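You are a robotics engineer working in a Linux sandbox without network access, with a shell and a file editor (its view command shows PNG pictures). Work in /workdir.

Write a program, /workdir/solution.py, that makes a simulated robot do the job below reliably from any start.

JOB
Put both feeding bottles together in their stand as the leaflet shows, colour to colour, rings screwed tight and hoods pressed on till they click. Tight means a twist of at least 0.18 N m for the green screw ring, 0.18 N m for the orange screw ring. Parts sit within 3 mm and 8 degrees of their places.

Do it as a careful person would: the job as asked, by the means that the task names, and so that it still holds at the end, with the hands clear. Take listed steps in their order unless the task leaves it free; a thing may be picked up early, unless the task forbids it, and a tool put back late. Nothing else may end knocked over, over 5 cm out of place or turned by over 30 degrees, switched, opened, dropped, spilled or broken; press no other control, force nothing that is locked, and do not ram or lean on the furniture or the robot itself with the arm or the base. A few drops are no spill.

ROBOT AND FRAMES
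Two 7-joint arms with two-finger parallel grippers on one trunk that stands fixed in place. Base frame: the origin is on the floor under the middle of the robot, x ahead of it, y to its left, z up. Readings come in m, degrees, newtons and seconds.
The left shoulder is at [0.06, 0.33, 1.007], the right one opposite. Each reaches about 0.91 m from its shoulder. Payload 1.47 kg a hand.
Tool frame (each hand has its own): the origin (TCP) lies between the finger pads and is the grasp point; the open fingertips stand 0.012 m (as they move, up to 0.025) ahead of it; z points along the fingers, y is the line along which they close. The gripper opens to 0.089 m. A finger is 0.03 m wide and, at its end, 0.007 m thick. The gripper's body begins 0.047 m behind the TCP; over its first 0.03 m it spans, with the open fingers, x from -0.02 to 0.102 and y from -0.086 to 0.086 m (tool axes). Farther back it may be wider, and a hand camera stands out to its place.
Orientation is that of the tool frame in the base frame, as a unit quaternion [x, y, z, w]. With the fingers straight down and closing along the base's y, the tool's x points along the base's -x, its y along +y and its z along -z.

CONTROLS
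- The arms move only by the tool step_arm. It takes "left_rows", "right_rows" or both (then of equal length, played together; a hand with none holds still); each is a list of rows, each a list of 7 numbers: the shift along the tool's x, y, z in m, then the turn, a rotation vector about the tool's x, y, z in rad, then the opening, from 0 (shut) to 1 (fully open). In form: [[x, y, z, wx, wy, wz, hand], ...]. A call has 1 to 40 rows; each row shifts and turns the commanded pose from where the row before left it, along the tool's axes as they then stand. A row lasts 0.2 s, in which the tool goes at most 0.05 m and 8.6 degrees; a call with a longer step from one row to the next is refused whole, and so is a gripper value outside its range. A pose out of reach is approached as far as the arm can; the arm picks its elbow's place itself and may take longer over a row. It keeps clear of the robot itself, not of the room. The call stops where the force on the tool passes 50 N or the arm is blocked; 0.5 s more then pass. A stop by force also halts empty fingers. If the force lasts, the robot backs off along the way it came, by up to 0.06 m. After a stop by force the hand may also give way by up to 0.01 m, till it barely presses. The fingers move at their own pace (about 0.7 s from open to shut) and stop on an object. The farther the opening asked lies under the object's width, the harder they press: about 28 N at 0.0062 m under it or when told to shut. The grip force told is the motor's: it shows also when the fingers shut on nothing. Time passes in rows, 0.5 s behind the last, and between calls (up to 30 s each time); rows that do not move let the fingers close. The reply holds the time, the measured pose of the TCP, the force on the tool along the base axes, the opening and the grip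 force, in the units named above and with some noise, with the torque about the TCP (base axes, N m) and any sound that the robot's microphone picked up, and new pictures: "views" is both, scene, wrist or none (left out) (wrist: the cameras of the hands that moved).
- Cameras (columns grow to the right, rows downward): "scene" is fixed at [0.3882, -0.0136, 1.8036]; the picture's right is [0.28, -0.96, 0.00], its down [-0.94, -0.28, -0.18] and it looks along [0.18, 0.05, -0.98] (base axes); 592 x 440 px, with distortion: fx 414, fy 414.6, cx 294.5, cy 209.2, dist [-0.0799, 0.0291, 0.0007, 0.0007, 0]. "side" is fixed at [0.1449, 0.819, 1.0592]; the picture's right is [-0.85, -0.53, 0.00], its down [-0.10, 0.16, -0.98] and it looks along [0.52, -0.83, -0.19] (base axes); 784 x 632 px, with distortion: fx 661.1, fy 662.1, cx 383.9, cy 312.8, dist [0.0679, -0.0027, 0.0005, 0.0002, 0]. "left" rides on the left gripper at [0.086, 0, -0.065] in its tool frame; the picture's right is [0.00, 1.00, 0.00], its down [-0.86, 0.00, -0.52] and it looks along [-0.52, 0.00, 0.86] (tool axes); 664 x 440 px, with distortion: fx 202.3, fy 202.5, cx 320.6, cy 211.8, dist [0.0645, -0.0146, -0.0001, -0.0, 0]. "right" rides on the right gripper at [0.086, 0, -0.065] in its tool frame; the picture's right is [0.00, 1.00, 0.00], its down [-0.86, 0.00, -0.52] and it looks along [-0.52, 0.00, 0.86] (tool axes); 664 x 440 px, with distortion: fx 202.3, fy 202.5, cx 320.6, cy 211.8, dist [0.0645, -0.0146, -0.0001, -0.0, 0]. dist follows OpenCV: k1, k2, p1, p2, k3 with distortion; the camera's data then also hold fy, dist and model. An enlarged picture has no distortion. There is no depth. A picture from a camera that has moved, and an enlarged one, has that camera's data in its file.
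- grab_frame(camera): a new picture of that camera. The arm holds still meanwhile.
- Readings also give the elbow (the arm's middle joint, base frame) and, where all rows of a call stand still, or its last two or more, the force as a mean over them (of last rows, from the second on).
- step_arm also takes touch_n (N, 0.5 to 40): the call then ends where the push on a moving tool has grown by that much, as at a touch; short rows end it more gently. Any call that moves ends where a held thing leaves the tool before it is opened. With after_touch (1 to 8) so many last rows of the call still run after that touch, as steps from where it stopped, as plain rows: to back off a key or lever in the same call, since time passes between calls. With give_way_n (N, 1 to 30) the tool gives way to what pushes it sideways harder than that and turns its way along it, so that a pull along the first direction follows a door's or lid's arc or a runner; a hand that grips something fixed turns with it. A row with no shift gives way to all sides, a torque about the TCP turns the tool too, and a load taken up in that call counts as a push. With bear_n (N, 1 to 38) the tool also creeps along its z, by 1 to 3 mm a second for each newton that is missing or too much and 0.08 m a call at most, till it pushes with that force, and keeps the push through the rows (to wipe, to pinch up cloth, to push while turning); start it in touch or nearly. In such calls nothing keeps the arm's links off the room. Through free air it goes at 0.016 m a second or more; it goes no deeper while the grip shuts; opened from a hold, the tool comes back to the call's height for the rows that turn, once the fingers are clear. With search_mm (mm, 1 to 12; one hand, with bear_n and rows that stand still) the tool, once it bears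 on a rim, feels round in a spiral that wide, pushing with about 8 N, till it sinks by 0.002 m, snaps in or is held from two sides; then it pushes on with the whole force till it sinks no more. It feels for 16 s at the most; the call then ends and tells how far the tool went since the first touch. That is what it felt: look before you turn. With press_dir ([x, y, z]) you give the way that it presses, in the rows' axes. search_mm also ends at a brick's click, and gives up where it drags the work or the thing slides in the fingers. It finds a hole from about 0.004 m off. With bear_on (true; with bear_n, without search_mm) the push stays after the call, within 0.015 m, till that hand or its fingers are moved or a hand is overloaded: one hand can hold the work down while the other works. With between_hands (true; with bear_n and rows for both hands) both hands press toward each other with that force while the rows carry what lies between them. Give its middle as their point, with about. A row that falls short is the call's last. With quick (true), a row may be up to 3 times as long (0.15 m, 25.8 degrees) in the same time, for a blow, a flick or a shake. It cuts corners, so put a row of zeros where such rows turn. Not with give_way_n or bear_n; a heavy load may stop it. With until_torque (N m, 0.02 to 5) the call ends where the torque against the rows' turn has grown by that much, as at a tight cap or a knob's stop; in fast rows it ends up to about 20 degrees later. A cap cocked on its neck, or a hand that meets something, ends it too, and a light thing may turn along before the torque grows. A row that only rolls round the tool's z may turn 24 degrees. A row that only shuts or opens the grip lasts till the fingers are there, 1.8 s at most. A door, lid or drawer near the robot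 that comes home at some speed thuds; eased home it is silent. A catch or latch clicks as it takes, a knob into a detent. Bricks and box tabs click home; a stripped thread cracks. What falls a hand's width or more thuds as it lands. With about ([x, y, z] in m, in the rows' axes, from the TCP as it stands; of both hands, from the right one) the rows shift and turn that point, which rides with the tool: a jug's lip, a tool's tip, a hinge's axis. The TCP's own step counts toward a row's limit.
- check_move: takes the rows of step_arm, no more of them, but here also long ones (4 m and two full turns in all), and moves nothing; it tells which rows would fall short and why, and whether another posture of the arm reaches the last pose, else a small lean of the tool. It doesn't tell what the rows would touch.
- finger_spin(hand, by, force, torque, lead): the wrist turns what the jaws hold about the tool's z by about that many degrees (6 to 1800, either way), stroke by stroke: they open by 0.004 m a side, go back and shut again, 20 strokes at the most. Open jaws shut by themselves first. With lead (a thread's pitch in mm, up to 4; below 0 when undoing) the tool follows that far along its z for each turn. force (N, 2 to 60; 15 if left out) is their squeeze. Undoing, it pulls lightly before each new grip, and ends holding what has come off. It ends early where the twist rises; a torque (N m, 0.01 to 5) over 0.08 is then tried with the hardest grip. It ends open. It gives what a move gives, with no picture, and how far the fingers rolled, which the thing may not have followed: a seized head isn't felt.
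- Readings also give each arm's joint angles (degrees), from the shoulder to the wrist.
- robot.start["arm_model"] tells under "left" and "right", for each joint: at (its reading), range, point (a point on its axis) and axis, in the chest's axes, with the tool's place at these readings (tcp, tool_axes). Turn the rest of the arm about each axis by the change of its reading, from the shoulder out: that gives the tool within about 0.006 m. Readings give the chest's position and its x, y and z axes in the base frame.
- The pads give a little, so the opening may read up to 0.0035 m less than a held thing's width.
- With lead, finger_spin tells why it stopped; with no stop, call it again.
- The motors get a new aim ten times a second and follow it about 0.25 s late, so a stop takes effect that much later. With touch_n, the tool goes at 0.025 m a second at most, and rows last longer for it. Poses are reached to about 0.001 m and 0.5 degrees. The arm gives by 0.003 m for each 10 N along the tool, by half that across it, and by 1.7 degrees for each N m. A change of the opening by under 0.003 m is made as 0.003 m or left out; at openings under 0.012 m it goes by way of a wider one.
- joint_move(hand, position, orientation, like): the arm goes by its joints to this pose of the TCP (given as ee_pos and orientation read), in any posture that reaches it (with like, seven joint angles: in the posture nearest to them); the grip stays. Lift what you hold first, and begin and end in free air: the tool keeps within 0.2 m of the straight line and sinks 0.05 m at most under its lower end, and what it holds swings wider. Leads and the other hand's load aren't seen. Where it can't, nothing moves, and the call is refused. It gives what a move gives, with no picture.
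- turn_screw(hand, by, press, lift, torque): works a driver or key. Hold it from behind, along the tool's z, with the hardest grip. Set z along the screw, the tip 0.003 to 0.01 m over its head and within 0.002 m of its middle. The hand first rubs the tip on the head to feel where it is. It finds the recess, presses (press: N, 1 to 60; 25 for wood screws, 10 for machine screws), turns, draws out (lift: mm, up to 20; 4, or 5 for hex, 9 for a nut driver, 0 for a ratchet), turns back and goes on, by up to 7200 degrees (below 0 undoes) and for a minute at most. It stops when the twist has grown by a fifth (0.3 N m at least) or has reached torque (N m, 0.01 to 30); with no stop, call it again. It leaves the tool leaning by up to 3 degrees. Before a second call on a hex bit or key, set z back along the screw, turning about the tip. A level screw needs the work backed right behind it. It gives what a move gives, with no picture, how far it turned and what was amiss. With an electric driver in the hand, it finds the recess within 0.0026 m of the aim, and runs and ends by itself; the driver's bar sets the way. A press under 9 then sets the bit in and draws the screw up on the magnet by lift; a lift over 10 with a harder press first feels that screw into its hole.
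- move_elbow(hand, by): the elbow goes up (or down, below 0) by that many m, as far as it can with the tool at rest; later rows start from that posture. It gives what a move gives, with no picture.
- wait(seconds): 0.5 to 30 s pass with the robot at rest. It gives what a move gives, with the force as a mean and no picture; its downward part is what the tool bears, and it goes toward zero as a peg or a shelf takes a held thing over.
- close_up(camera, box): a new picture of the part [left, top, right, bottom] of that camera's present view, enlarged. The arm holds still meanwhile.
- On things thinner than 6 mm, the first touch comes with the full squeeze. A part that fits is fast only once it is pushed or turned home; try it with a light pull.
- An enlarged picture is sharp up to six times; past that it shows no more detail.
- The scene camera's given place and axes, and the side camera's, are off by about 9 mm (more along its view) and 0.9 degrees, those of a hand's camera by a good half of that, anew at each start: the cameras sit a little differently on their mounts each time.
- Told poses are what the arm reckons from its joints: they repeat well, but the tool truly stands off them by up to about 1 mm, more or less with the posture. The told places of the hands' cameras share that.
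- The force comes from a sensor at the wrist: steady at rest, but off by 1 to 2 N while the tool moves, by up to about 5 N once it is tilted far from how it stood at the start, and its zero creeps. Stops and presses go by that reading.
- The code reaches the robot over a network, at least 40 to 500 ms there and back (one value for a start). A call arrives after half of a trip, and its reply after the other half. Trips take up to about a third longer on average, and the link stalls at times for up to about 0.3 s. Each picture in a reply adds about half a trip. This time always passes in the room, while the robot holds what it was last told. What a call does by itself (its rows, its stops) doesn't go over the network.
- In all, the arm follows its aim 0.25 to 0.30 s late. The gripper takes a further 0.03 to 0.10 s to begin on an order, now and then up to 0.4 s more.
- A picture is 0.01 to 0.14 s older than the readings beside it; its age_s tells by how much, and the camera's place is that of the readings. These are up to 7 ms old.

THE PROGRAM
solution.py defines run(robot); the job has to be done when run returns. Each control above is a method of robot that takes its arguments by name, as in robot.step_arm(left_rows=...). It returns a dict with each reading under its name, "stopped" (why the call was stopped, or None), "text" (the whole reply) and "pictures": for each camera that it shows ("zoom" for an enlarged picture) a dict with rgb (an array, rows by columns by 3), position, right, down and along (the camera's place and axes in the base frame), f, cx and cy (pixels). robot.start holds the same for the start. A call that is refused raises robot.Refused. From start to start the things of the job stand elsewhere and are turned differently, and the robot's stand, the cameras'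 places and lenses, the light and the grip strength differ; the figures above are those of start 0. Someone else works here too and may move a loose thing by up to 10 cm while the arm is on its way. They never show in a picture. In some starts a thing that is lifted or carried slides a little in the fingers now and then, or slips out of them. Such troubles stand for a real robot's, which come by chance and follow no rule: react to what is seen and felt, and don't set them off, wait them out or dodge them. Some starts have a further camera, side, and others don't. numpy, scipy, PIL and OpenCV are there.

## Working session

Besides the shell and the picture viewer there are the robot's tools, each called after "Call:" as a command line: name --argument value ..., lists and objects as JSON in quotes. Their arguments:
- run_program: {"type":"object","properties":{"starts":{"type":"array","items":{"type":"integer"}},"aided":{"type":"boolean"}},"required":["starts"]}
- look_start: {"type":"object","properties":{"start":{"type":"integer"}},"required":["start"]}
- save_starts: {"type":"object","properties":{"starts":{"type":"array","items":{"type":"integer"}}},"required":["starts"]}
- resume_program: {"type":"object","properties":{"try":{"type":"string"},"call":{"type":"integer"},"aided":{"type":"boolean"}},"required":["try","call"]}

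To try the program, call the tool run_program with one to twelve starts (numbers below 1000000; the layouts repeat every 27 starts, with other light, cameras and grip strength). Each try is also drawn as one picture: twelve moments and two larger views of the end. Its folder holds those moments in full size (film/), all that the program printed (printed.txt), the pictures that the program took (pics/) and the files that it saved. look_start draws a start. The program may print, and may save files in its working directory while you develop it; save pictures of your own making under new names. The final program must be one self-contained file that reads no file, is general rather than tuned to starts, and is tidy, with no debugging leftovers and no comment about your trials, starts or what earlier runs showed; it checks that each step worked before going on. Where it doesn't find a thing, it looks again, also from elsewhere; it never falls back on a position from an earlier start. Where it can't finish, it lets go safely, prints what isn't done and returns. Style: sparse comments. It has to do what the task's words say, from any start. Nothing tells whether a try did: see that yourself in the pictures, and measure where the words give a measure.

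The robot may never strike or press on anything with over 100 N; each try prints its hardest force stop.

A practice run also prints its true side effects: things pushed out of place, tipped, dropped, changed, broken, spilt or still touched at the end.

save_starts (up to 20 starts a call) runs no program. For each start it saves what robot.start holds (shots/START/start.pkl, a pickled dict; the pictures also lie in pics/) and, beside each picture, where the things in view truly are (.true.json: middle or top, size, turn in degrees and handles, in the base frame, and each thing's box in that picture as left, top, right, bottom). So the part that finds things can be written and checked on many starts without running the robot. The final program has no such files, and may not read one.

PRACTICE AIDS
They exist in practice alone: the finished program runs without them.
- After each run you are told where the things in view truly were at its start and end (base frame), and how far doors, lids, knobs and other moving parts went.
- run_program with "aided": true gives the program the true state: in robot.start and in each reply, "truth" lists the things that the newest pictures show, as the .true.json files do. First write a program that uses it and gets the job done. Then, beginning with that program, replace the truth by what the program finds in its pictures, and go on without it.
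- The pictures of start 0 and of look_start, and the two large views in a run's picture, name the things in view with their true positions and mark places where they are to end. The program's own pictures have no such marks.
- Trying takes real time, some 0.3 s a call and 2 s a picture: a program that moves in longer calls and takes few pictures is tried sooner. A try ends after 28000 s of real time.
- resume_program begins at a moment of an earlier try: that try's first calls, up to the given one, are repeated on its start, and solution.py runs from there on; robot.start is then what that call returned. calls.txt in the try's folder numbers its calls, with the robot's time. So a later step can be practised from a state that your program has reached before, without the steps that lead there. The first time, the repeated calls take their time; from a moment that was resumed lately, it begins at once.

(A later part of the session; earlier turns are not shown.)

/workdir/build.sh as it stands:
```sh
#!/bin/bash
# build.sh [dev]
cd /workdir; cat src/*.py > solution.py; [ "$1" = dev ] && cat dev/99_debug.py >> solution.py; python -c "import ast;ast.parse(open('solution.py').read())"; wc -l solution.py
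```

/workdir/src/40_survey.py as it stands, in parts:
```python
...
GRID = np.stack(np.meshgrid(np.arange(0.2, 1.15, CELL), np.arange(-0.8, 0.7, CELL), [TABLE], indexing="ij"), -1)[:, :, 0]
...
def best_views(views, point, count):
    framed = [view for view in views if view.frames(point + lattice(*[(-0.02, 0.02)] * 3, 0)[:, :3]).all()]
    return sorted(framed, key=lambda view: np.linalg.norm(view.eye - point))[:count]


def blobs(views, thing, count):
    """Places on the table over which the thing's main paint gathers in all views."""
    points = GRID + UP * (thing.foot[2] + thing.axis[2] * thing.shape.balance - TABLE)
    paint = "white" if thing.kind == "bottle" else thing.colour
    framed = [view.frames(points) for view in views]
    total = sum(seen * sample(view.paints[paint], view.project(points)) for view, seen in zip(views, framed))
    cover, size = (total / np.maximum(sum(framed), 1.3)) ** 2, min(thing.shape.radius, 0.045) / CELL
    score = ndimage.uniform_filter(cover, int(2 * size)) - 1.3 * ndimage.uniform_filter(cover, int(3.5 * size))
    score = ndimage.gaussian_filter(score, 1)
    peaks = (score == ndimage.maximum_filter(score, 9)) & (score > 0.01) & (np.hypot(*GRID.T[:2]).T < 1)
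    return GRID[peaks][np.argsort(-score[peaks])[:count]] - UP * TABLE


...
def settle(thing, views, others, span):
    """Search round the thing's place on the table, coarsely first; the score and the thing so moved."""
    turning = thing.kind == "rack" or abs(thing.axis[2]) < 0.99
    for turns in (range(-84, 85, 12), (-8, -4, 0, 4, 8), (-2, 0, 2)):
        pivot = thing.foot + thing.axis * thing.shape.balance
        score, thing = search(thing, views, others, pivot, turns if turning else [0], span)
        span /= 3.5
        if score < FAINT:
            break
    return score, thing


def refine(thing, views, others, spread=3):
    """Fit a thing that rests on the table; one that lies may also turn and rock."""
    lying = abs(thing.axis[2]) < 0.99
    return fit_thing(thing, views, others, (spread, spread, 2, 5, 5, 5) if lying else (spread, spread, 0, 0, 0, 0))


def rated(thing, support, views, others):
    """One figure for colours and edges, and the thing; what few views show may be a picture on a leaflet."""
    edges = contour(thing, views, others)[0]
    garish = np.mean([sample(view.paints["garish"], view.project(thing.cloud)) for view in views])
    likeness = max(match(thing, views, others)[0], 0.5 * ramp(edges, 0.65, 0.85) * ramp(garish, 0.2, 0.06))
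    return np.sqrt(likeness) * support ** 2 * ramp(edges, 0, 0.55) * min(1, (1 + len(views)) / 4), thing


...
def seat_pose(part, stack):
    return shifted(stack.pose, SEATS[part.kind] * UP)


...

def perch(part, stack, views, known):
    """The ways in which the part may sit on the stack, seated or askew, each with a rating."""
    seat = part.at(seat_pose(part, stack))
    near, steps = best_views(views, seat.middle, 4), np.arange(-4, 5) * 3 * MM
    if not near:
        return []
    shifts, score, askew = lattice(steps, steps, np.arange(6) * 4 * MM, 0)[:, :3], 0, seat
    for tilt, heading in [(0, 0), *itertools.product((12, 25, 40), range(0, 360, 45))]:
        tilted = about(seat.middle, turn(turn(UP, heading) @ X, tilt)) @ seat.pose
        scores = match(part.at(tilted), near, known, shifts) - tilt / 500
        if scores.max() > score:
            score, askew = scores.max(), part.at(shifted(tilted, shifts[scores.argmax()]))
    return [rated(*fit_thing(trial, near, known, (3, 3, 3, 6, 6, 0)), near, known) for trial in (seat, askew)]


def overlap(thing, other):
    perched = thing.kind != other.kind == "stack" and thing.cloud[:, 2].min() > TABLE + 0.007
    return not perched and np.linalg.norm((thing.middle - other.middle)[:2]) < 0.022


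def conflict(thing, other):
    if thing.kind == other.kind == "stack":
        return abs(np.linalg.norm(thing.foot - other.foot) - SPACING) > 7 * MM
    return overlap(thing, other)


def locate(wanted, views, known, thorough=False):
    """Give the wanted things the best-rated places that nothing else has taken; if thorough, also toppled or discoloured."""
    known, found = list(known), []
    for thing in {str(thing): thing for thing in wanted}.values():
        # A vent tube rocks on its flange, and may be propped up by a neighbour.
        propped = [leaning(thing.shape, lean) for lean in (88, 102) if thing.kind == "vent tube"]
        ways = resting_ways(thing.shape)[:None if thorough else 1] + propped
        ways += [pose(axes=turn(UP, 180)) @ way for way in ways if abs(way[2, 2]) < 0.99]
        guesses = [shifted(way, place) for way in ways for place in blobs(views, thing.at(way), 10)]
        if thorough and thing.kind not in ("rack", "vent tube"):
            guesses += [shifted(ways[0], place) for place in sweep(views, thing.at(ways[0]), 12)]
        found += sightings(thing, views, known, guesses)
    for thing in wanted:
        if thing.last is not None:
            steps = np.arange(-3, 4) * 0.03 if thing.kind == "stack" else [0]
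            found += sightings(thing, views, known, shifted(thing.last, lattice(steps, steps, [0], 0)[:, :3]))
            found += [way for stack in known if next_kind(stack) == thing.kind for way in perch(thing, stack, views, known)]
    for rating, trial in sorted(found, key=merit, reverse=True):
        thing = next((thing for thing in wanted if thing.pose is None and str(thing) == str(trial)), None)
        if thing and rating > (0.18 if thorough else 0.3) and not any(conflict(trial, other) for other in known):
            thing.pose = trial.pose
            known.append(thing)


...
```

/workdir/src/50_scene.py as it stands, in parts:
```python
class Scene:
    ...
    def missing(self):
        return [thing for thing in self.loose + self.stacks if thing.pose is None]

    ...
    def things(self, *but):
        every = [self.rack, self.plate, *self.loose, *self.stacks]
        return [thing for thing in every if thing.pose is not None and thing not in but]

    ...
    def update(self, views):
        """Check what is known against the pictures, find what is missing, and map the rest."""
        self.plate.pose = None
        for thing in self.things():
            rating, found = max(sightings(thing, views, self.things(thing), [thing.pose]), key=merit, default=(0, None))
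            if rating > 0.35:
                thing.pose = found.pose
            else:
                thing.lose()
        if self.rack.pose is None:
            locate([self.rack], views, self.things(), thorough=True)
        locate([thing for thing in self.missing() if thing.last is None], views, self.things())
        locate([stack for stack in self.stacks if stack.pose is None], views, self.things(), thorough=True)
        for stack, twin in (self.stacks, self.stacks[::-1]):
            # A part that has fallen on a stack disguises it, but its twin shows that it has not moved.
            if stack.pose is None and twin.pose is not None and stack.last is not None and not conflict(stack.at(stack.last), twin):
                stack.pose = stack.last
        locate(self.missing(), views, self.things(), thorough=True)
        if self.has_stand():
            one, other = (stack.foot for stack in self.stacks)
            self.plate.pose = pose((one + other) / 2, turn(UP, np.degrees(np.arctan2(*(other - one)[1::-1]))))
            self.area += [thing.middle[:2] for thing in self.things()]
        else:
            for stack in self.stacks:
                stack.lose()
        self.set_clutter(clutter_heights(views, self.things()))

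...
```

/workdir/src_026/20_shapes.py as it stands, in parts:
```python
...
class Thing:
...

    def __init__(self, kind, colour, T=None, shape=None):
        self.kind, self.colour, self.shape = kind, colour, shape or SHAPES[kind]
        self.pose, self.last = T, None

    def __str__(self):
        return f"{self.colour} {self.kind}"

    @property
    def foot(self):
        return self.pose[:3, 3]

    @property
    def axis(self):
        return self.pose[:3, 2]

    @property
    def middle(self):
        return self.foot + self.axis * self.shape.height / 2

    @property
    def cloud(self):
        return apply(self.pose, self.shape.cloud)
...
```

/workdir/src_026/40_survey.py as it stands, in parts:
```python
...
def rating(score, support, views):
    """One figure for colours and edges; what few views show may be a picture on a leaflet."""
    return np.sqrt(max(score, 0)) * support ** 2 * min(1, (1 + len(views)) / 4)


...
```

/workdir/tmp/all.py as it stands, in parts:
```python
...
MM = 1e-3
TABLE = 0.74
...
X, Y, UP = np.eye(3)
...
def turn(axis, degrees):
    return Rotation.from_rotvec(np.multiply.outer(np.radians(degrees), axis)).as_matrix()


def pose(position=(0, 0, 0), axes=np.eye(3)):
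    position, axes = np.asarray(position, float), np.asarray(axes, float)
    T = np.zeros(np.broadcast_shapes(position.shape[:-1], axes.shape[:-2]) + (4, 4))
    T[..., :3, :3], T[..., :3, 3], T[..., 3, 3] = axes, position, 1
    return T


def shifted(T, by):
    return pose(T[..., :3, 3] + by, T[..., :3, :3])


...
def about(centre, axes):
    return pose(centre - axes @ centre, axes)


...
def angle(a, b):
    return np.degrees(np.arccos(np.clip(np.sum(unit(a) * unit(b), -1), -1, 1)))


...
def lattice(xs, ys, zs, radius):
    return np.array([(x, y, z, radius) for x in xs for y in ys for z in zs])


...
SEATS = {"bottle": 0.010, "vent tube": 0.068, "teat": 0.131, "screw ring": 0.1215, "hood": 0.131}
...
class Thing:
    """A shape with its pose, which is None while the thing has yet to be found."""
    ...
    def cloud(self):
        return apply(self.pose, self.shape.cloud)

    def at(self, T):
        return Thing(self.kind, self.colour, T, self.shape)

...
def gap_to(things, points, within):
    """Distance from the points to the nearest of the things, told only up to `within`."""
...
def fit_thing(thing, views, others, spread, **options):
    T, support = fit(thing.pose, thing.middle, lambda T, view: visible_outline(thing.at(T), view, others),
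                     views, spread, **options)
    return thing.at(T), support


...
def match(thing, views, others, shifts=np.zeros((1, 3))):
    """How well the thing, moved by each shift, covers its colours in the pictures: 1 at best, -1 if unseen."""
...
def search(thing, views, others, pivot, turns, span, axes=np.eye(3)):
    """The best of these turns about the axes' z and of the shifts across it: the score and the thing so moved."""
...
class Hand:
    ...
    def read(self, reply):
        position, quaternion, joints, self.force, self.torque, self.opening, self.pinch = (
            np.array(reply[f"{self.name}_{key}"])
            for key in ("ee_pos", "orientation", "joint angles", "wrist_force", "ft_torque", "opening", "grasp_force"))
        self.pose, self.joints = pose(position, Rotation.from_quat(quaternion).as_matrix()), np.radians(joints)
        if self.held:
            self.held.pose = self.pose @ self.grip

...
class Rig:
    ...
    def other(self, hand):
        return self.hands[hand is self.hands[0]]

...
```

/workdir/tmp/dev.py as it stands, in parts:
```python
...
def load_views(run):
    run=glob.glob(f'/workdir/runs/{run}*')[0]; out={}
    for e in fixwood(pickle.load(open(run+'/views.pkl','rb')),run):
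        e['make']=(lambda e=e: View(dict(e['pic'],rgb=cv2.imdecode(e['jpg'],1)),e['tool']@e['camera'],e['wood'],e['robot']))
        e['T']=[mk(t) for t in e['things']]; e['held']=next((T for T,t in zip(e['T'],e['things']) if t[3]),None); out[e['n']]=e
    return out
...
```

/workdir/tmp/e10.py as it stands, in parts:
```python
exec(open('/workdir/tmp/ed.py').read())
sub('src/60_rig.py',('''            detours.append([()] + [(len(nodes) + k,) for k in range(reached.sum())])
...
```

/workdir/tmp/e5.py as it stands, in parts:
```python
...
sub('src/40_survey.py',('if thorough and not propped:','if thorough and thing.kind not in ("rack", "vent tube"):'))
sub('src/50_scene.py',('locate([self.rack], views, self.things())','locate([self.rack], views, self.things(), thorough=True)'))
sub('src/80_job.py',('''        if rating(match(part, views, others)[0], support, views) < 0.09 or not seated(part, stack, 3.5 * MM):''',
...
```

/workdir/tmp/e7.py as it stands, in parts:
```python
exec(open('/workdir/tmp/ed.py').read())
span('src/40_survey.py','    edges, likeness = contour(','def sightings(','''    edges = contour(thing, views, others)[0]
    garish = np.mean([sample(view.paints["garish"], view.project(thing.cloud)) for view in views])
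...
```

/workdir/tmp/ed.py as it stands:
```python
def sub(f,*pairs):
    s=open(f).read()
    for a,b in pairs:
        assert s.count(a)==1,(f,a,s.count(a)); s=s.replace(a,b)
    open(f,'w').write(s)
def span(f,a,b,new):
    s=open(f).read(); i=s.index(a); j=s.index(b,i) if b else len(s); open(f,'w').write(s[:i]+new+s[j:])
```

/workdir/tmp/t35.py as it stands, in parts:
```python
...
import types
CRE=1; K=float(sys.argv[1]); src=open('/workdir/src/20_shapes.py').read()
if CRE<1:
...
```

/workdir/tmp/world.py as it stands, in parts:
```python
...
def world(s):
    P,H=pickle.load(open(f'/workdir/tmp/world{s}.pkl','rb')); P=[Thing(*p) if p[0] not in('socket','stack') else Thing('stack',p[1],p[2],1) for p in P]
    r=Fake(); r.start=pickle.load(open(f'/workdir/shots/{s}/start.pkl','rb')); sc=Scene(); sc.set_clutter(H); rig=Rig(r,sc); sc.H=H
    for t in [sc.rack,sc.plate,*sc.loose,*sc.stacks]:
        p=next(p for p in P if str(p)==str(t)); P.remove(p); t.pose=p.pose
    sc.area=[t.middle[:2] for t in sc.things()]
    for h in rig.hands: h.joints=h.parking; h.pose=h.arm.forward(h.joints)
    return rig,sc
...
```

```bash
cd /workdir && cat src/30_vision.py; cat tmp/t28.py; cat tmp/dev.py
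```

```text
# ---------------------------------------------------------------- seeing

MOUNT = pose((0.0863, 0, -0.065), turn(Y, -31.13) @ turn(UP, 90))


def merit(entry):
    return entry[0]


def ramp(value, low, high):
    return np.clip((value - low) / (high - low), 0, 1)


def chroma(image):
    return -np.diff(np.log(image + 8.0), axis=-1)


def painted(inside, outside):
    """How much an edge is trusted, by the share of the right paint on its two sides."""
    return 0.08 + 0.92 * inside * (1 - 0.75 * outside)


class Sight:
    """A pinhole camera with the picture's lens data, and the spheres of the robot that stand in its way."""

    def __init__(self, picture, camera, robot):
        self.axes, self.eye, self.robot = camera[:3, :3], camera[:3, 3], robot
        self.f, self.centre = picture["f"], np.array([picture["cx"], picture["cy"]])
        self.size = np.array(picture["rgb"].shape[1::-1])

    def project(self, points):
        local = (points - self.eye) @ self.axes
        return self.centre + self.f * local[..., :2] / np.maximum(local[..., 2:], MM)

    def frames(self, points):
        uv = self.project(points)
        above_palm = uv[..., 1] < self.centre[1] + 0.82 * self.f
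        return np.all((uv > 3) & (uv < self.size - 4), -1) & above_palm

    def shows(self, points, things):
        """Which points lie in the picture with neither the robot nor the things before them."""
        rays, depth = unit(points - self.eye), np.linalg.norm(points - self.eye, axis=1)
        centres, radii = self.robot[:, :3] - self.eye, self.robot[:, 3] + 1.5 * MM
        ahead = np.minimum(np.maximum(rays @ centres.T, 0), depth[:, None])
        free = self.frames(points) & np.all(np.sum(centres ** 2, 1) - (2 * rays @ centres.T - ahead) * ahead > radii ** 2, 1)
        for thing in things:
            toward, reach = thing.middle - self.eye, thing.shape.reach
            near = free & (np.linalg.norm(np.cross(rays, toward), axis=1) < reach)
            if near.any():
                steps = np.clip(rays[near, None] @ toward + np.arange(-reach, reach, 2 * MM), 0, depth[near, None] - 1.5 * MM)
                free[near] = thing.distance(self.eye + steps[..., None] * rays[near, None]).min(1) > -0.1 * MM
        return free


class View(Sight):
    """An enlarged picture, with its colours sorted into paints by how they differ from the table's wood."""

    def __init__(self, picture, camera, wood=(0, 0), robot=np.zeros((0, 4))):
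        super().__init__(picture, camera, robot)
        self.image = cv2.GaussianBlur(picture["rgb"].astype(np.float32), (0, 0), 1)
        red, yellow = np.moveaxis(chroma(self.image) - np.float32(wood), -1, 0)
        warm, lime = (red + yellow) / 2, yellow - red
        bright = self.image.max(-1)
        light = bright / np.median(bright)
        glare = ramp(bright, 240, 250) * ramp(light, 1.05, 1.2)
        blue = ramp(yellow, -0.19, -0.32) * ramp(red, -0.36, -0.48)
        sunlit = glare * ramp(warm + np.mean(wood), 0.09, 0.14) * ramp(red, 0.2, 0.1) * ramp(yellow, 0.25, 0.15)
        self.paints = {
            "blue": blue,
            "green": ramp(lime, 0.28, 0.48) * ramp(red, -0.15, -0.3) * ramp(yellow, -0.22, -0.07),
            "orange": (ramp(red + 0.14 * glare, 0.03, 0.14) * ramp(yellow, -0.19, -0.06) * ramp(lime, -0.47, -0.32)
                       * ramp(light, 0.35, 0.6)),
            "tan": ramp(lime, 0.06, 0.14) * ramp(lime, 0.43, 0.33) * ramp(red, 0.14, 0.07) * (1 - blue),
            "white": ramp(warm, -0.13, -0.21) * ramp(np.abs(lime), 0.25, 0.15) * (1 - blue) * ramp(light, 0.45, 0.65),
            "wood": ramp(np.abs(warm), 0.19, 0.11) * ramp(np.abs(lime), 0.2, 0.12) * (1 - glare) + sunlit}
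        # Sunlight and gloss can make an orange part look tan, white or wooden, but not garish.
        self.paints["garish"] = 1 - np.minimum(sum(self.paints[paint] for paint in ("orange", "tan", "white", "wood")) + glare, 1)

    def grain(self):
        """For each pixel, how clearly an edge runs through it, as a vector at twice the edge's angle."""
        across, down = (cv2.Sobel(np.log(self.image + 20), -1, *order, scale=1 / 8) for order in ((1, 0), (0, 1)))
        grain = np.stack([np.sum(down ** 2 - across ** 2, -1), np.sum(-2 * across * down, -1)], -1)
        return grain / (np.linalg.norm(grain, axis=-1, keepdims=True) + 0.03 ** 2)

    def share(self, points, paints):
        """How much each point's pixel looks like its paint; the points' last but one axis runs with the paints."""
        uv, found = self.project(points), np.zeros(points.shape[:-1])
        for paint in np.unique(paints):
            found[..., paints == paint] = sample(self.paints[paint], uv[..., paints == paint, :])
        return found

    def normals(self, points, tangents, sides):
        normals = unit(np.cross(tangents, points - self.eye))
        return normals * np.where(np.sum(normals * sides, 1) < 0, -1, 1)[:, None]

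    def edges(self, points, normals, paints, span):
        """The offset along each normal to the best edge within the span, a trust in it, and the size of a pixel."""
        pixel = MM / np.maximum(np.linalg.norm(self.project(points + MM * normals) - self.project(points), axis=1), 0.1)
        half = int(max(2, span / np.median(pixel)))
        offsets = np.arange(-half - 3, half + 4)[:, None] * pixel
        line = points + offsets[..., None] * normals
        colours = sample(self.image, self.project(line))
        slope = np.linalg.norm(colours[3:-1] - colours[1:-3], axis=-1)
        peak = (slope[1:-1] >= slope[:-2]) & (slope[1:-1] > slope[2:])
        trust = peak * (1 - np.exp(-slope[1:-1] / 25))
        if paints is not None:
            share = self.share(line, paints)
            trust *= painted(share[:-6], share[6:])
        best, each = np.argmax(trust * (1 - 0.4 * np.linspace(-1, 1, len(trust))[:, None] ** 2), 0), np.arange(len(points))
        before, at, after = (slope[best + k, each] for k in range(3))
        fine = np.clip((before - after) / np.minimum(2 * (before - 2 * at + after), -1e-6), -0.5, 0.5)
        return offsets[best + 3, each] + fine * pixel, trust[best, each], pixel


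def fit(T, pivot, outline, views, spread, axes=np.eye(3), spans=(3, 2, 1, 0.6)):
    """Move the pose T till its outline lies on the pictures' edges.

    `outline(T, view)` gives points, tangents, outward sides and paints. `spread` is how far the pose may
    be off along (mm) and about (degrees) the given axes through the pivot. Returns the pose and the share
    of the outline that the pictures bear out."""
    spread = np.array(spread, float) * np.repeat([MM, np.pi / 180], 3) + 1e-9
    state, moved, support = np.zeros(6), T, 0.0
    for span in np.array(spans) * MM:
        rows = []
        for view in views:
            points, tangents, sides, paints = outline(moved, view)
            if len(points) > 5:
                normals = view.normals(points, tangents, sides)
                lever = np.cross(points - pivot - axes @ state[:3], normals)
                rows.append((np.hstack([normals @ axes, lever @ axes]), *view.edges(points, normals, paints, span)))
        if not rows:
            return T, 0.0
        J, offsets, trust, pixel = (np.concatenate(column) for column in zip(*rows))
        noise, step = 0.4 * pixel + 0.1 * MM, np.zeros(6)
        for width in (1, 0.7, 0.5, 0.35, 0.35):
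            weight = trust / (1 + ((offsets - J @ step) / np.maximum(width * span, noise)) ** 2) ** 2 / (2 * noise) ** 2
            step = np.linalg.solve(J.T @ (weight[:, None] * J) + np.diag(spread ** -2),
                                   J.T @ (weight * offsets) - state / spread ** 2)
        state += step
        moved = shifted(about(pivot, Rotation.from_rotvec(axes @ state[3:]).as_matrix()) @ T, axes @ state[:3])
        support = np.mean((np.abs(offsets - J @ step) < 3 * noise) & (trust > 0.03))
    return moved, support


def visible_outline(thing, sight, others):
    found = thing.outline(sight.eye)
    seen = sight.shows(found[0] + 0.3 * MM * unit(found[2]), [thing, *others])
    return [column[seen] for column in found]


def fit_thing(thing, views, others, spread, **options):
    T, support = fit(thing.pose, thing.middle, lambda T, view: visible_outline(thing.at(T), view, others),
                     views, spread, **options)
    return thing.at(T), support


def finger_outline(width):
    """The straight edges of the fingers that the hand camera sees: points, tangents, outward sides (tool frame)."""
    edges = [((15.32, 3, -2.2), (15.32, 5.5, -2.2), 3), ((15.32, 7.03, -4), (15.32, 7.03, -15), 10),
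             ((11, 0.08, -1.03), (-11, 0.08, -1.03), 14), ((-15.29, 0.08, -7), (-15.29, 0.08, -29), 14),
             ((7.22, 14, -13), (7.22, 14, -23), 8), ((7.22, 11.5, -11.2), (7.22, 13.2, -11.2), 2)]
    lines = [np.linspace(*edge) * MM for edge in edges]
    points, tangents = np.vstack(lines), np.vstack([np.gradient(line, axis=0) for line in lines])
    finger = np.array([points + (0, width / 2, fingertip(width)), tangents, points - (0, 0.004, -0.017)])
    return np.concatenate([finger, finger * (1, -1, 1)], 1)


def calibrate(pictures, widths):
    """The hand camera's true pose on the tool, from pictures of the fingers at these openings."""
    outlines = {View(picture, MOUNT): finger_outline(width) for picture, width in zip(pictures, widths)}
    shifts, score = lattice(*[np.arange(-15, 16) * MM] * 3, 0)[:, None, :3], 0
    for view, outline in outlines.items():
        points, tangents, sides = outline[:, ::2]
        normals = view.normals(points, tangents, sides) * MM
        light = cv2.GaussianBlur(np.log(view.image.max(-1) + 10), (0, 0), 1.7)
        inner, outer = (sample(light, view.project(shifts + points + side * normals)) for side in (-1, 1))
        score += np.clip(outer - inner, -0.5, 0.5).mean(1)

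    def outline(T, view):
        points, tangents, sides = outlines[view]
        seen = view.frames(apply(T, points))
        return apply(T, points)[seen], tangents[seen] @ T[:3, :3].T, sides[seen], None

    T, support = fit(pose(shifts[score.argmax(), 0]), MOUNT[:3, 3], outline, list(outlines), (4, 4, 4, 0.35, 0.35, 0.35),
                     spans=(2, 1.5, 1, 0.7, 0.5, 0.5))
    return inverse(T) @ MOUNT, support


def stencil(thing, view, others):
    """Points in space that should show each paint of the thing, and points just beside it that should not."""
    reach = thing.shape.reach + 6 * MM
    across = np.arange(-reach, reach, np.clip(reach / 17, 2 * MM, 4.5 * MM))
    targets = apply(along(thing.middle, thing.middle - view.eye), lattice(across, across, [0], 0)[:, :3])
    rays = unit(targets - view.eye)
    points = targets - reach * rays
    closest, least = points.copy(), np.ones(len(rays))
    for _ in range(22):
        gap = thing.distance(points)
        closest[gap < least], least = points[gap < least], np.minimum(gap, least)
        points += np.where(gap < 0.3 * MM, 0, np.maximum(gap, MM))[:, None] * rays
    keep = (least < 0.3 * MM) | ((least > MM) & (least < 6 * MM))
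    keep[keep] = view.shows(closest[keep], others)
    return closest[keep], thing.paint(closest[keep]), least[keep] < 0.3 * MM


def match(thing, views, others, shifts=np.zeros((1, 3))):
    """How well the thing, moved by each shift, covers its colours in the pictures: 1 at best, -1 if unseen."""
    rows = []
    for view in views:
        points, paints, inside = stencil(thing, view, others)
        rows.append((view.share(points + shifts[:, None], paints).T, paints, inside))
    share, paints, inside = (np.concatenate(column) for column in zip(*rows))
    if inside.sum() < 25 or inside.all():
        return np.full(len(shifts), -1.0)
    kinds = [inside & (paints == paint) for paint in np.unique(paints[inside])]
    covers = [np.log(share[kind].mean(0) + 0.02) for kind in kinds]
    return np.exp(np.average(covers, 0, [np.sqrt(kind.sum()) for kind in kinds])) - share[~inside].mean(0)


def contour(thing, views, others, shifts=np.zeros((1, 3))):
    """How well the outline of the thing, moved by each shift, runs along edges of any colour: 1 at best."""
    scores = []
    for view in views:
        points, tangents, *_ = visible_outline(thing, view, others)
        u, v = unit(view.project(points + 0.1 * MM * unit(tangents)) - view.project(points)).T
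        grain = sample(view.grain, view.project(points + shifts[:, None]))
        scores.append(grain[..., 0] * (u * u - v * v) + grain[..., 1] * 2 * u * v)
    return np.hstack(scores).sum(1) / max(np.hstack(scores).shape[1], 25)


def search(thing, views, others, pivot, turns, span, axes=np.eye(3)):
    """The best of these turns about the axes' z and of the shifts across it: the score and the thing so moved."""
    steps = np.linspace(-span, span, 9)
    shifts, best = lattice(steps, steps, [0], 0)[:, :3] @ axes.T, (-1.0, thing)
    for degrees in turns:
        turned = about(pivot, turn(axes[:, 2], degrees)) @ thing.pose
        scores = match(thing.at(turned), views, others, shifts)
        if scores.max() > best[0]:
            best = scores.max(), thing.at(shifted(turned, shifts[scores.argmax()]))
    return best


def traces(thing, view, others, pivot, turns, span, axes):
    """The thing turned about the axes' z and shifted across it, in the few ways that best put its outline on edges."""
    steps = np.arange(-span, span + MM / 2, MM)
    shifts, trials, scores = lattice(steps, steps, [0], 0)[:, :3] @ axes.T, [], []
    for degrees in turns:
        trials.append(about(pivot, turn(axes[:, 2], degrees)) @ thing.pose)
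        points, tangents, sides, paints = visible_outline(thing.at(trials[-1]), view, others)
        across = 0.7 * MM * view.normals(points, tangents, sides)
        inner, outer = (points + shifts[:, None] + side * across for side in (-1, 1))
        slope = np.linalg.norm(sample(view.image, view.project(outer)) - sample(view.image, view.project(inner)), axis=-1)
        trust = (1 - np.exp(-slope / 25)) * np.sqrt(painted(view.share(inner, paints), view.share(outer, paints)))
        scores.append(np.sum(trust - 0.15, 1).reshape(len(steps), -1))
    scores = np.array(scores)
    peaks = np.flatnonzero(scores == ndimage.maximum_filter(scores, 3))
    return [thing.at(shifted(trials[k // len(shifts)], shifts[k % len(shifts)])) for k in peaks[np.argsort(-scores.flat[peaks])[:8]]]
# first surveys of saved runs: rating of true and of false places
exec(open('/workdir/tmp/world.py').read())
_s=sightings; LOG=[]
def sightings(thing,*a):
    r=_s(thing,*a); LOG.extend(r); return r
for run in sys.argv[1:]:
    E=load_views(run); S=[]
    for e in E.values():
        if e['T']: break
        S.append(e)
    S=[e for e in S if np.any(e['wood'])][-12:]
    TT=truth_things(alltruth([dict(truth=e['truth']) for e in S],dict(truth=None)))
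    sc=Scene(); LOG.clear(); V=[e['make']() for e in S]; sc.update(V); H=clutter_heights(V,sc.things())
    def err(t):
        C=[np.linalg.norm((x.middle-t.middle)[:2]) for x in TT if x.colour==t.colour and x.kind=={'stack':'socket'}.get(t.kind,t.kind)]
        return min(C) if C else 9
    true=collections.defaultdict(float); false=collections.defaultdict(float)
    for r,t in LOG:
        if err(t)<.01: k=(str(t),*np.round(min((x.middle for x in TT),key=lambda m:np.linalg.norm((m-t.middle)[:2]))[:2],3)); true[k]=max(true[k],r)
        elif all(np.linalg.norm((x.middle-t.middle)[:2])>.03 for x in sc.things()) and t.kind!='rack': false[str(t)]=max(false[str(t)],r)
    print(run[-2:],len(V),'miss',[str(t) for t in sc.missing()+[sc.rack] if t.pose is None],'bad',[(str(t),round(err(t),3)) for t in sc.things() if err(t)>.008 and t.kind!='plate'],
      'low',['%s %.2f'%(k[0],r) for k,r in true.items() if r<.35],'false',['%s %.2f'%(k,r) for k,r in false.items() if r>.17],flush=True)
    pickle.dump(([(t.kind,t.colour,t.pose) for t in sc.things()],H),open(f'/workdir/tmp/world{int(run.split("start")[1])%27}.pkl','wb'))
import glob,pickle,time,sys,os
os.environ.setdefault('OMP_NUM_THREADS','1'); os.environ.setdefault('OPENBLAS_NUM_THREADS','1')
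exec(compile(''.join(open(f).read() for f in sorted(glob.glob('/workdir/src/*.py'))),'/workdir/tmp/all.py','exec'))
open('/workdir/tmp/all.py','w').write(''.join(open(f).read() for f in sorted(glob.glob('/workdir/src/*.py'))))
cv2.setNumThreads(1)
np.set_printoptions(precision=2,suppress=True,linewidth=200)
def truth_things(tr):
    out=[]
    for t in tr:
        n=t['name']; c=np.array(t['centre']); f=np.r_[c[:2],t['foot_top_z'][0]]; col=n.split()[0]
        if 'feeding' in n: out.append(Thing('bottle',col,pose(f)))
        elif 'screw ring' in n: out.append(Thing('screw ring',col,pose(f)))
        elif 'hood' in n: out.append(Thing('hood',col,pose(f)))
        elif n=='teat': out.append(Thing('teat','tan',pose(f)))
        elif n=='vent tube': out.append(Thing('vent tube','blue',pose(c-UP*.0375)))
        elif n=='drip rack': out.append(Thing('rack','white',pose(f,turn(UP,t['yaw']))))
        elif n=='bottle stand':
            R=turn(UP,t['yaw']); out+=[Thing('socket','green',pose(f-.046*R[:,0])),Thing('socket','orange',pose(f+.046*R[:,0])),Thing('plate','white',pose(f,R))]
    return out
def alltruth(log,st):
    seen={}
    for tr in [st['truth']]+[e['truth'] for e in log]:
        for t in tr or []: seen[(t['name'],tuple(np.round(t['centre'],2)))]=t
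    return list(seen.values())
def load_survey(s):
    log,st=pickle.load(open(f'/workdir/runs/019_start{s}/survey.pkl','rb')); views=[]; cal={}
    for h in HANDS:
        E=[e for e in log if e['tag']=='fingers' and e['hand']==h]
        M,sup=calibrate([e['pic'] for e in E],[e['opening'] for e in E])
        im=E[0]['pic']['rgb'][:300].astype('f4'); wood=np.median(chroma(im)[im.max(-1)>70],0); cal[h]=(M,sup,wood)
        for e in log:
            if e['tag']=='survey' and e['hand']==h:
                c=e['pic']; T=pose(c['position'],Rotation.from_matrix(np.column_stack([c['right'],c['down'],c['along']])).as_matrix())@inverse(MOUNT)
                S=hand_spheres(e['opening'])[:-4]; views.append(View(c,T@M,wood,np.c_[apply(T,S[:,:3]),S[:,3]])); views[-1].hand=h
    return views,truth_things(alltruth(log,st)),cal,st
def draw(view,things,im=None,col=(0,0,255),k=1):
    im=cv2.resize(view.image[...,::-1].astype('u1'),None,fx=k,fy=k) if im is None else im
    for t in things:
        if isinstance(t.shape,Blocks):
            for m,h in zip(t.shape.middles,t.shape.halves):
                C=view.project(apply(t.pose,m+h*lattice((-1,1),(-1,1),(-1,1),0)[:,:3]))*k
                if np.abs(C).max()<5000:
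                    for a in range(8):
                        for b in (1,2,4):
                            if a&b: cv2.line(im,tuple(C[a].astype(int).tolist()),tuple(C[a^b].astype(int).tolist()),(255,0,0),1)
            continue
        p,_,sd,_=t.outline(view.eye); p=p[view.shows(p+.3*MM*unit(sd),things)]
        for u in np.rint((view.project(p)+.5)*k-.5).astype(int): im[max(0,u[1]):u[1]+k,max(0,u[0]):u[0]+k]=col
    return im
def mk(t): return Thing(*t[:3],shape=Pile(*[Thing(*l) for l in t[4]]) if t[0]=='stack' else None)
def fixwood(E,run):
    if int(run.split('/runs/')[1][:3])<25:
        for h in HANDS:
            e=min((e for e in E[:12] if e['hand']==h and e['tool'][2,3]>1.04),key=lambda e:np.linalg.norm(e['tool'][:2,3]-(.46,0)))
            w=wood_colour(View(dict(e['pic'],rgb=cv2.imdecode(e['jpg'],1)),e['tool']@e['camera']))
            for e in E:
                if e['hand']==h: e['wood']=w
        for e in E: e['things']=[(t+([],))[:5] for t in e['things'] if t[0]!='socket']
    return E
def load_views(run):
    run=glob.glob(f'/workdir/runs/{run}*')[0]; out={}
    for e in fixwood(pickle.load(open(run+'/views.pkl','rb')),run):
        e['make']=(lambda e=e: View(dict(e['pic'],rgb=cv2.imdecode(e['jpg'],1)),e['tool']@e['camera'],e['wood'],e['robot']))
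        e['T']=[mk(t) for t in e['things']]; e['held']=next((T for T,t in zip(e['T'],e['things']) if t[3]),None); out[e['n']]=e
    return out
def montage(ims,cols=3,w=640):
    ims=[cv2.resize(i,(w,int(w*440/664)),interpolation=cv2.INTER_AREA) for i in ims]
    while len(ims)%cols: ims.append(ims[0]*0)
    cv2.imwrite('/workdir/tmp/a.png',np.vstack([np.hstack(ims[i:i+cols]) for i in range(0,len(ims),cols)]))
```

```bash
cd /workdir && cp -r src src_030 && cat > tmp/e.py <<'E'
exec(open('/workdir/tmp/ed.py').read())
span('src/40_survey.py','def perch(','def overlap(','''def tumble(part, views, known, tilts, shifts, upright=0):
    """The part tilted any way by one of these angles and shifted, so that it best covers its colours."""
    best = 0, part
    for tilt in tilts:
        for heading in np.linspace(0, 360, int(max(18 * np.sin(np.radians(tilt)), 8 if tilt % 180 else 1)), endpoint=False):
            tilted = about(part.middle, turn(part.pose[:3, :3] @ turn(UP, heading) @ X, tilt)) @ part.pose
            scores = match(part.at(tilted), views, known, shifts) - upright * tilt
            best = max(best, (scores.max(), part.at(shifted(tilted, shifts[scores.argmax()]))), key=merit)
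    return best[1]


def perch(part, stack, views, known):
    """The ways in which the part may sit on the stack, seated or askew, each with a rating."""
    seat = part.at(seat_pose(part, stack))
    near, steps = best_views(views, seat.middle, 4), np.arange(-4, 5) * 3 * MM
    if not near:
        return []
    askew = tumble(seat, near, known, (0, 12, 25, 40), lattice(steps, steps, np.arange(6) * 4 * MM, 0)[:, :3], 0.002)
    return [rated(*fit_thing(trial, near, known, (3, 3, 3, 6, 6, 0)), near, known) for trial in (seat, askew)]


def lodgings(part, views, known):
    """The ways in which a fallen part may have lodged on or against other things, each with a rating."""
    shifts, found = lattice(*[np.arange(-4, 5) * MM] * 3, 0)[:, :3], []
    for height in (0.018, 0.05, 0.085):
        level = pose((0, 0, TABLE + height - part.shape.balance))
        guesses = [part.at(shifted(level, place)) for place in blobs(views, part.at(level), 8)]
        for guess in [guess for guess in guesses if not any(overlap(guess, other) for other in known)][:3]:
            if near := best_views(views, guess.middle, 4):
                guess = tumble(guess, near, known, range(0, 181, 20), 5 * shifts)
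                guess = tumble(guess, near, known, (0, 6, 12), 1.5 * shifts)
                found.append(rated(*fit_thing(guess, near, known, (2, 2, 2, 5, 5, 5)), near, known))
    return found


''')
E
python tmp/e.py && cat > tmp/t61.py <<'E'
# t61.py RUN n "kind,colour" : lodgings in the survey before call n
exec(open('/workdir/tmp/world.py').read())
def survey_at(run,n):
    E=load_views(run); L=[e for e in E.values() if e['n']<=n]
    W=[e for e in L if e['pic']['f']<330 and e['tool'][2,3]>1.04 and np.any(e['wood'])][-12:]
    after=next((e for e in E.values() if e['n']>W[-1]['n']),W[-1])
    return [e['make']() for e in W],after['T']
if __name__=='__main__':
    V,T=survey_at(sys.argv[1],int(sys.argv[2]))
    for spec in sys.argv[3:]:
        kind,col=spec.split(','); t0=time.time()
        mine=[t for t in T if (t.kind,t.colour)==(kind,col)][:1]
        F=lodgings(Thing(kind,col),V,[t for t in T if t not in mine and t.kind!='plate'])
        print(spec,'%.0fs'%(time.time()-t0),[((t.middle/MM).round(),round(angle(t.axis,UP))) for t in mine],' | '.join('%.2f %s %.0f'%(r,(t.middle/MM).round(),angle(t.axis,UP)) for r,t in sorted(F,key=merit,reverse=True)[:4]),flush=True)
E
python tmp/t61.py 030_start134 200 "vent tube,blue" "teat,tan" "screw ring,orange" "hood,green"
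```

```text
vent tube,blue 66s [] 0.74 [ 587. -216.  773.] 134 | 0.25 [ 585. -207.  778.] 162 | 0.20 [ 579. -190.  736.] 28 | 0.11 [525. 149. 833.] 19
teat,tan 65s [(array([ 494., -149.,  761.]), 0)] 0.69 [ 495. -150.  763.] 3 | 0.51 [ 495. -148.  767.] 2 | 0.08 [ 472. -623.  820.] 24 | 0.07 [ 370. -480.  808.] 165
screw ring,orange 104s [(array([ 633., -337.,  751.]), 0)] 0.68 [ 633. -337.  752.] 1 | 0.37 [542.  65. 750.] 99 | 0.29 [ 635. -339.  761.] 5 | 0.07 [ 788. -210.  773.] 99
hood,green 89s [(array([ 490., -320.,  765.]), 0)] 0.78 [ 490. -320.  765.] 2 | 0.78 [ 490. -320.  765.] 2 | 0.09 [ 621. -607.  835.] 83 | 0.08 [ 602. -782.  731.] 136
```

```bash
cd /workdir && cat > tmp/e.py <<'E'
exec(open('/workdir/tmp/ed.py').read())
span('src/40_survey.py','def lodgings(','def overlap(','''def lodgings(part, views, known):
    """The ways in which a fallen part may have lodged on or against other things, each with a rating."""
    shifts, found = lattice(*[np.arange(-3, 4) * MM] * 3, 0)[:, :3], []
    for height in (0.018, 0.05, 0.085):
        level = pose((0, 0, TABLE + height - part.shape.balance))
        guesses = [part.at(shifted(level, place)) for place in blobs(views, part.at(level), 8)]
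        for guess in [guess for guess in guesses if not any(overlap(guess, other) for other in known)][:3]:
            if near := best_views(views, guess.middle, 3):
                guess = tumble(guess, near, known, range(0, 181, 20), 6 * shifts)
                guess = tumble(guess, near, known, (0, 6, 12), 2 * shifts)
                guess, support = fit_thing(guess, near, known, (2, 2, 2, 5, 5, 5))
                if min(gap_to(known, guess.cloud, 0).min(), guess.cloud[:, 2].min() - TABLE) > -2.5 * MM:
                    found.append(rated(guess, support, near, known))
    return found


''')
sub('src/40_survey.py',('''    for rating, trial in sorted(found, key=merit, reverse=True):
        thing = next((thing for thing in wanted if thing.pose is None and str(thing) == str(trial)), None)
        if thing and rating > (0.18 if thorough else 0.3) and not any(conflict(trial, other) for other in known):
            thing.pose = trial.pose
            known.append(thing)
''','''    allot(wanted, found, known, 0.18 if thorough else 0.3)
'''),
('''def locate(wanted, views, known, thorough=False):
    """Give the wanted things the best-rated places that nothing else has taken; if thorough, also toppled or discoloured."""
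    known, found = list(known), []
''','''def allot(wanted, found, known, least):
    """Give the wanted things the best-rated of the places found that nothing else has taken."""
    for rating, trial in sorted(found, key=merit, reverse=True):
        thing = next((thing for thing in wanted if thing.pose is None and str(thing) == str(trial)), None)
        if thing and rating > least and not any(conflict(trial, other) for other in known):
            thing.pose, known = trial.pose, [*known, thing]


def locate(wanted, views, known, thorough=False):
    """Look for the wanted things on the table; if thorough, also toppled or discoloured."""
    found = []
'''))
sub('src/50_scene.py',('''        locate(self.missing(), views, self.things(), thorough=True)
''','''        locate(self.missing(), views, self.things(), thorough=True)
        for part in self.loose:
            if part.pose is None and part.last is not None:
                allot([part], lodgings(part, views, self.things()), self.things(), 0.3)
'''))
E
python tmp/e.py && ./build.sh && (python tmp/t61.py 030_start134 200 "vent tube,blue" "screw ring,orange" "bottle,green" & grep -h "Gave up\|TROUBLE" runs/028_start12[235]/printed.txt | cut -c1-110 | tail -50; wait)
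```

```text
1888 solution.py
 80   !! TROUBLE the green bottle has slipped out
225   !! TROUBLE the blue vent tube has slipped out
294  !! TROUBLE no vent tube for the orange stack is to be seen
336  !! TROUBLE no vent tube for the orange stack is to be seen
376  !! TROUBLE no vent tube for the orange stack is to be seen
416  !! TROUBLE no vent tube for the orange stack is to be seen
456  !! TROUBLE no vent tube for the orange stack is to be seen
496  !! TROUBLE no vent tube for the orange stack is to be seen
536  !! TROUBLE no vent tube for the orange stack is to be seen
576  !! TROUBLE no vent tube for the orange stack is to be seen
Gave up: no vent tube for the orange stack is to be seen. Not done: vent tube on the orange side; teat on the 
 84   !! TROUBLE the green bottle has slipped out
204   !! TROUBLE the blue vent tube has slipped out
331   !! TROUBLE the tan teat has slipped out
428   !! TROUBLE the tan teat is not where it was
494   !! TROUBLE the tan teat has moved
507   !! TROUBLE the fingers did not close on the tan teat
513   !! TROUBLE the tan teat is not where it was
604   !! TROUBLE the green screw ring has slipped out
650    !! TROUBLE the green screw ring is not where it was
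716  !! TROUBLE no hand can bring the green screw ring to the stand
747   !! TROUBLE the green screw ring is not where it was
844   !! TROUBLE no hand can take the orange screw ring
845   !! TROUBLE no hand can take the orange screw ring
845   !! TROUBLE no hand can take the orange screw ring
845   !! TROUBLE no hand can take the orange screw ring
1115   !! TROUBLE the green hood has slipped out
1153   !! TROUBLE no hand can take the green hood
1153   !! TROUBLE no hand can take the green hood
1153   !! TROUBLE no hand can take the green hood
1193   !! TROUBLE no hand can take the green hood
1193   !! TROUBLE no hand can take the green hood
1193   !! TROUBLE no hand can take the green hood
1193   !! TROUBLE no hand can take the green hood
Gave up: no hand can take the green hood. Not done: hood on the green side; green hood pressed on; hood on the
 79   !! TROUBLE the green bottle has slipped out
197   !! TROUBLE the left hand has no clear way
198  !! TROUBLE the left hand has no clear way
199  !! TROUBLE the left hand has no clear way
200  !! TROUBLE the left hand has no clear way
201  !! TROUBLE the left hand has no clear way
202  !! TROUBLE the left hand has no clear way
203  !! TROUBLE the left hand has no clear way
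204  !! TROUBLE the left hand has no clear way
Gave up: the left hand has no clear way. Not done: vent tube on the green side; vent tube on the orange side; 
vent tube,blue 23s [] 0.37 [ 585. -211.  780.] 157 | 0.35 [ 585. -210.  776.] 152
screw ring,orange 29s [(array([ 633., -337.,  751.]), 0)] 0.67 [ 633. -337.  752.] 2 | 0.07 [ 789. -210.  777.] 83 | 0.04 [598. -31. 802.] 106 | 0.03 [ 642. -328.  767.] 75
bottle,green 40s [] 0.05 [655. 191. 836.] 2 | 0.02 [649. 231. 821.] 38 | 0.01 [653. 152. 846.] 43 | 0.00 [671. 141. 821.] 21
```

```bash
cd /workdir && cat > tmp/e.py <<'E'
exec(open('/workdir/tmp/ed.py').read())
sub('src/40_survey.py',('about(part.middle, turn(part.pose[:3, :3] @ turn(UP, heading) @ X, tilt))','about(part.centre, turn(part.pose[:3, :3] @ turn(UP, heading) @ X, tilt))'),
('''                guess = tumble(guess, near, known, range(0, 181, 20), 6 * shifts)
                guess = tumble(guess, near, known, (0, 6, 12), 2 * shifts)
''','''                for tilts, step in ((range(0, 181, 20), 5), ((0, 8, 16), 2), ((0, 4, 8), 1)):
                    guess = tumble(guess, near, known, tilts, step * shifts)
'''),
('''        pivot = thing.foot + thing.axis * thing.shape.balance
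        score, thing = search(thing, views, others, pivot, turns''','''        score, thing = search(thing, views, others, thing.centre, turns'''),
('points = GRID + UP * (thing.foot[2] + thing.axis[2] * thing.shape.balance - TABLE)','points = GRID + UP * (thing.centre[2] - TABLE)'))
sub('src/20_shapes.py',('''    @property
    def cloud(self):''','''    @property
    def centre(self):
        """The centre of weight."""
        return self.foot + self.axis * self.shape.balance

    @property
    def cloud(self):'''))
E
python tmp/e.py && ./build.sh && (python tmp/t61.py 030_start134 200 "vent tube,blue" & python tmp/t61.py 028_start123 650 "screw ring,green"; wait); python tmp/t61.py 028_start122 294 "vent tube,blue" & python tmp/t61.py 028_start123 1153 "hood,green"; wait; grep -A3 "truly" runs/028_start123/*.txt | head -0; python tmp/l.py 028_start123 1110 1154 | tail -22 | cut -c1-150
```

```text
1892 solution.py
vent tube,blue 41s [] 0.76 [ 587. -217.  773.] 134 | 0.31 [ 586. -211.  779.] 154 | 0.00 [ 594. -235.  815.] 149 | 0.00 [937.  10. 760.] 68
screw ring,green 56s [(array([500.,  61., 751.]), 180)] 0.67 [501.  62. 755.] 167 | 0.17 [500.  68. 775.] 53 | 0.12 [ 574. -685.  775.] 108 | 0.11 [ 580. -671.  798.] 32
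vent tube,blue 18s [(array([549., 229., 754.]), 75)] 0.59 [549. 229. 754.] 74 | 0.08 [550. 243. 783.] 160 | 0.00 [574. 219. 810.] 96
hood,green 55s [(array([570.,  77., 765.]), 0)] 0.03 [ 586. -667.  808.] 47 | 0.00 [ 560. -614.  786.] 112
1115 !! TROUBLE the green hood has slipped out
1115 > recover
1115 > survey
1153 white rack [598. 219. 774.]
1153 white plate [590. 15. 744.] err [-1.3 0.6 -13.] tilt 0.0/0
1153 green hood [570. 77. 765.] err [332.7 -129.3 740.] tilt 0.0/180
1153 orange hood [431. 25. 765.] err [-0.9 0.7 -0.] tilt 0.0/0
1153 green stack [564. 53. 826.] err [-1.7 0.4 0.] tilt 0.0/0
1153 orange stack [616. -23. 827.] err [-0.8 0.8 0.] tilt 0.0/0
1153 > add hood green stack
1153 > make_room green hood green stack
1153 !! TROUBLE no hand can take the green hood
1153 > recover
1153 > add hood green stack
1153 > make_room green hood green stack
1153 !! TROUBLE no hand can take the green hood
1153 > recover
1153 > add hood green stack
1153 > make_room green hood green stack
1153 !! TROUBLE no hand can take the green hood
1153 > recover
1153 > survey
```

```bash
cd /workdir && cat > tmp/e.py <<'E'
exec(open('/workdir/tmp/ed.py').read())
span('src/40_survey.py','def allot(','def locate(','')
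sub('src/40_survey.py',('''    """Look for the wanted things on the table; if thorough, also toppled or discoloured."""
    found = []
''','''    """Give the wanted things the best-rated places that nothing else has taken; if thorough, also toppled or discoloured."""
    known, found = list(known), []

    def suits(trial, thing):
        return thing.pose is None and str(thing) == str(trial) and not any(conflict(trial, other) for other in known)

'''),
('''    allot(wanted, found, known, 0.18 if thorough else 0.3)
''','''            if thing.kind in SEATS and not any(rating > 0.5 and suits(trial, thing) for rating, trial in found):
                found += lodgings(thing, views, known)
    for rating, trial in sorted(found, key=merit, reverse=True):
        thing = next((thing for thing in wanted if suits(trial, thing)), None)
        if thing and rating > (0.18 if thorough else 0.3):
            thing.pose = trial.pose
            known.append(thing)
'''),
('''                    found.append(rated(guess, support, near, known))''','''                    found.append(rated(guess, 0.9 * support, near, known))'''),
('lying = abs(thing.axis[2]) < 0.99\n','lying = abs(thing.axis[2]) < 0.9999\n'),
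('''    perched = thing.kind != other.kind == "stack" and thing.cloud[:, 2].min() > TABLE + 0.007
    return not perched and np.linalg.norm((thing.middle - other.middle)[:2]) < 0.022
''','''    spacing = np.linalg.norm((thing.middle - other.middle)[:2])
    if thing.kind != other.kind == "stack":
        return spacing < 0.036 and thing.cloud[:, 2].min() < TABLE + 0.007
    return spacing < 0.022
'''))
sub('src/50_scene.py',('''        for part in self.loose:
            if part.pose is None and part.last is not None:
                allot([part], lodgings(part, views, self.things()), self.things(), 0.3)
''',''))
E
python tmp/e.py && ./build.sh && cat > tmp/t62.py <<'E'
# t62.py RUN n "kind,colour" : locate a lost part in the survey before call n
exec(open('/workdir/tmp/t61.py').read().split("if __name__")[0])
V,T=survey_at(sys.argv[1],int(sys.argv[2]))
for spec in sys.argv[3:]:
    kind,col=spec.split(','); t0=time.time()
    mine=[t for t in T if (t.kind,t.colour)==(kind,col)][:1]; p=Thing(kind,col); p.last=pose((.5,0,.9))
    locate([p],V,[t for t in T if t not in mine and t.kind!='plate'],True)
    print(sys.argv[1],spec,'%.0fs'%(time.time()-t0),[((t.middle/MM).round(),round(angle(t.axis,UP))) for t in mine+[p] if t.pose is not None],flush=True)
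E
(python tmp/t62.py 030_start134 200 "vent tube,blue" "teat,tan" "screw ring,orange" & python tmp/t62.py 028_start123 650 "screw ring,green"; python tmp/t62.py 028_start123 1153 "hood,green"; wait)
```

```text
1893 solution.py
030_start134 vent tube,blue 17s [(array([ 587., -216.,  773.]), 134)]
030_start134 teat,tan 14s [(array([ 494., -149.,  761.]), 0), (array([ 494., -149.,  761.]), 0)]
030_start134 screw ring,orange 13s [(array([ 633., -337.,  751.]), 0), (array([ 633., -337.,  751.]), 0)]
028_start123 screw ring,green 80s [(array([500.,  61., 751.]), 180), (array([501.,  62., 755.]), 167)]
028_start123 hood,green 90s [(array([570.,  77., 765.]), 0)]
```

```bash
cd /workdir && ./build.sh dev
```

```text
1977 solution.py
```

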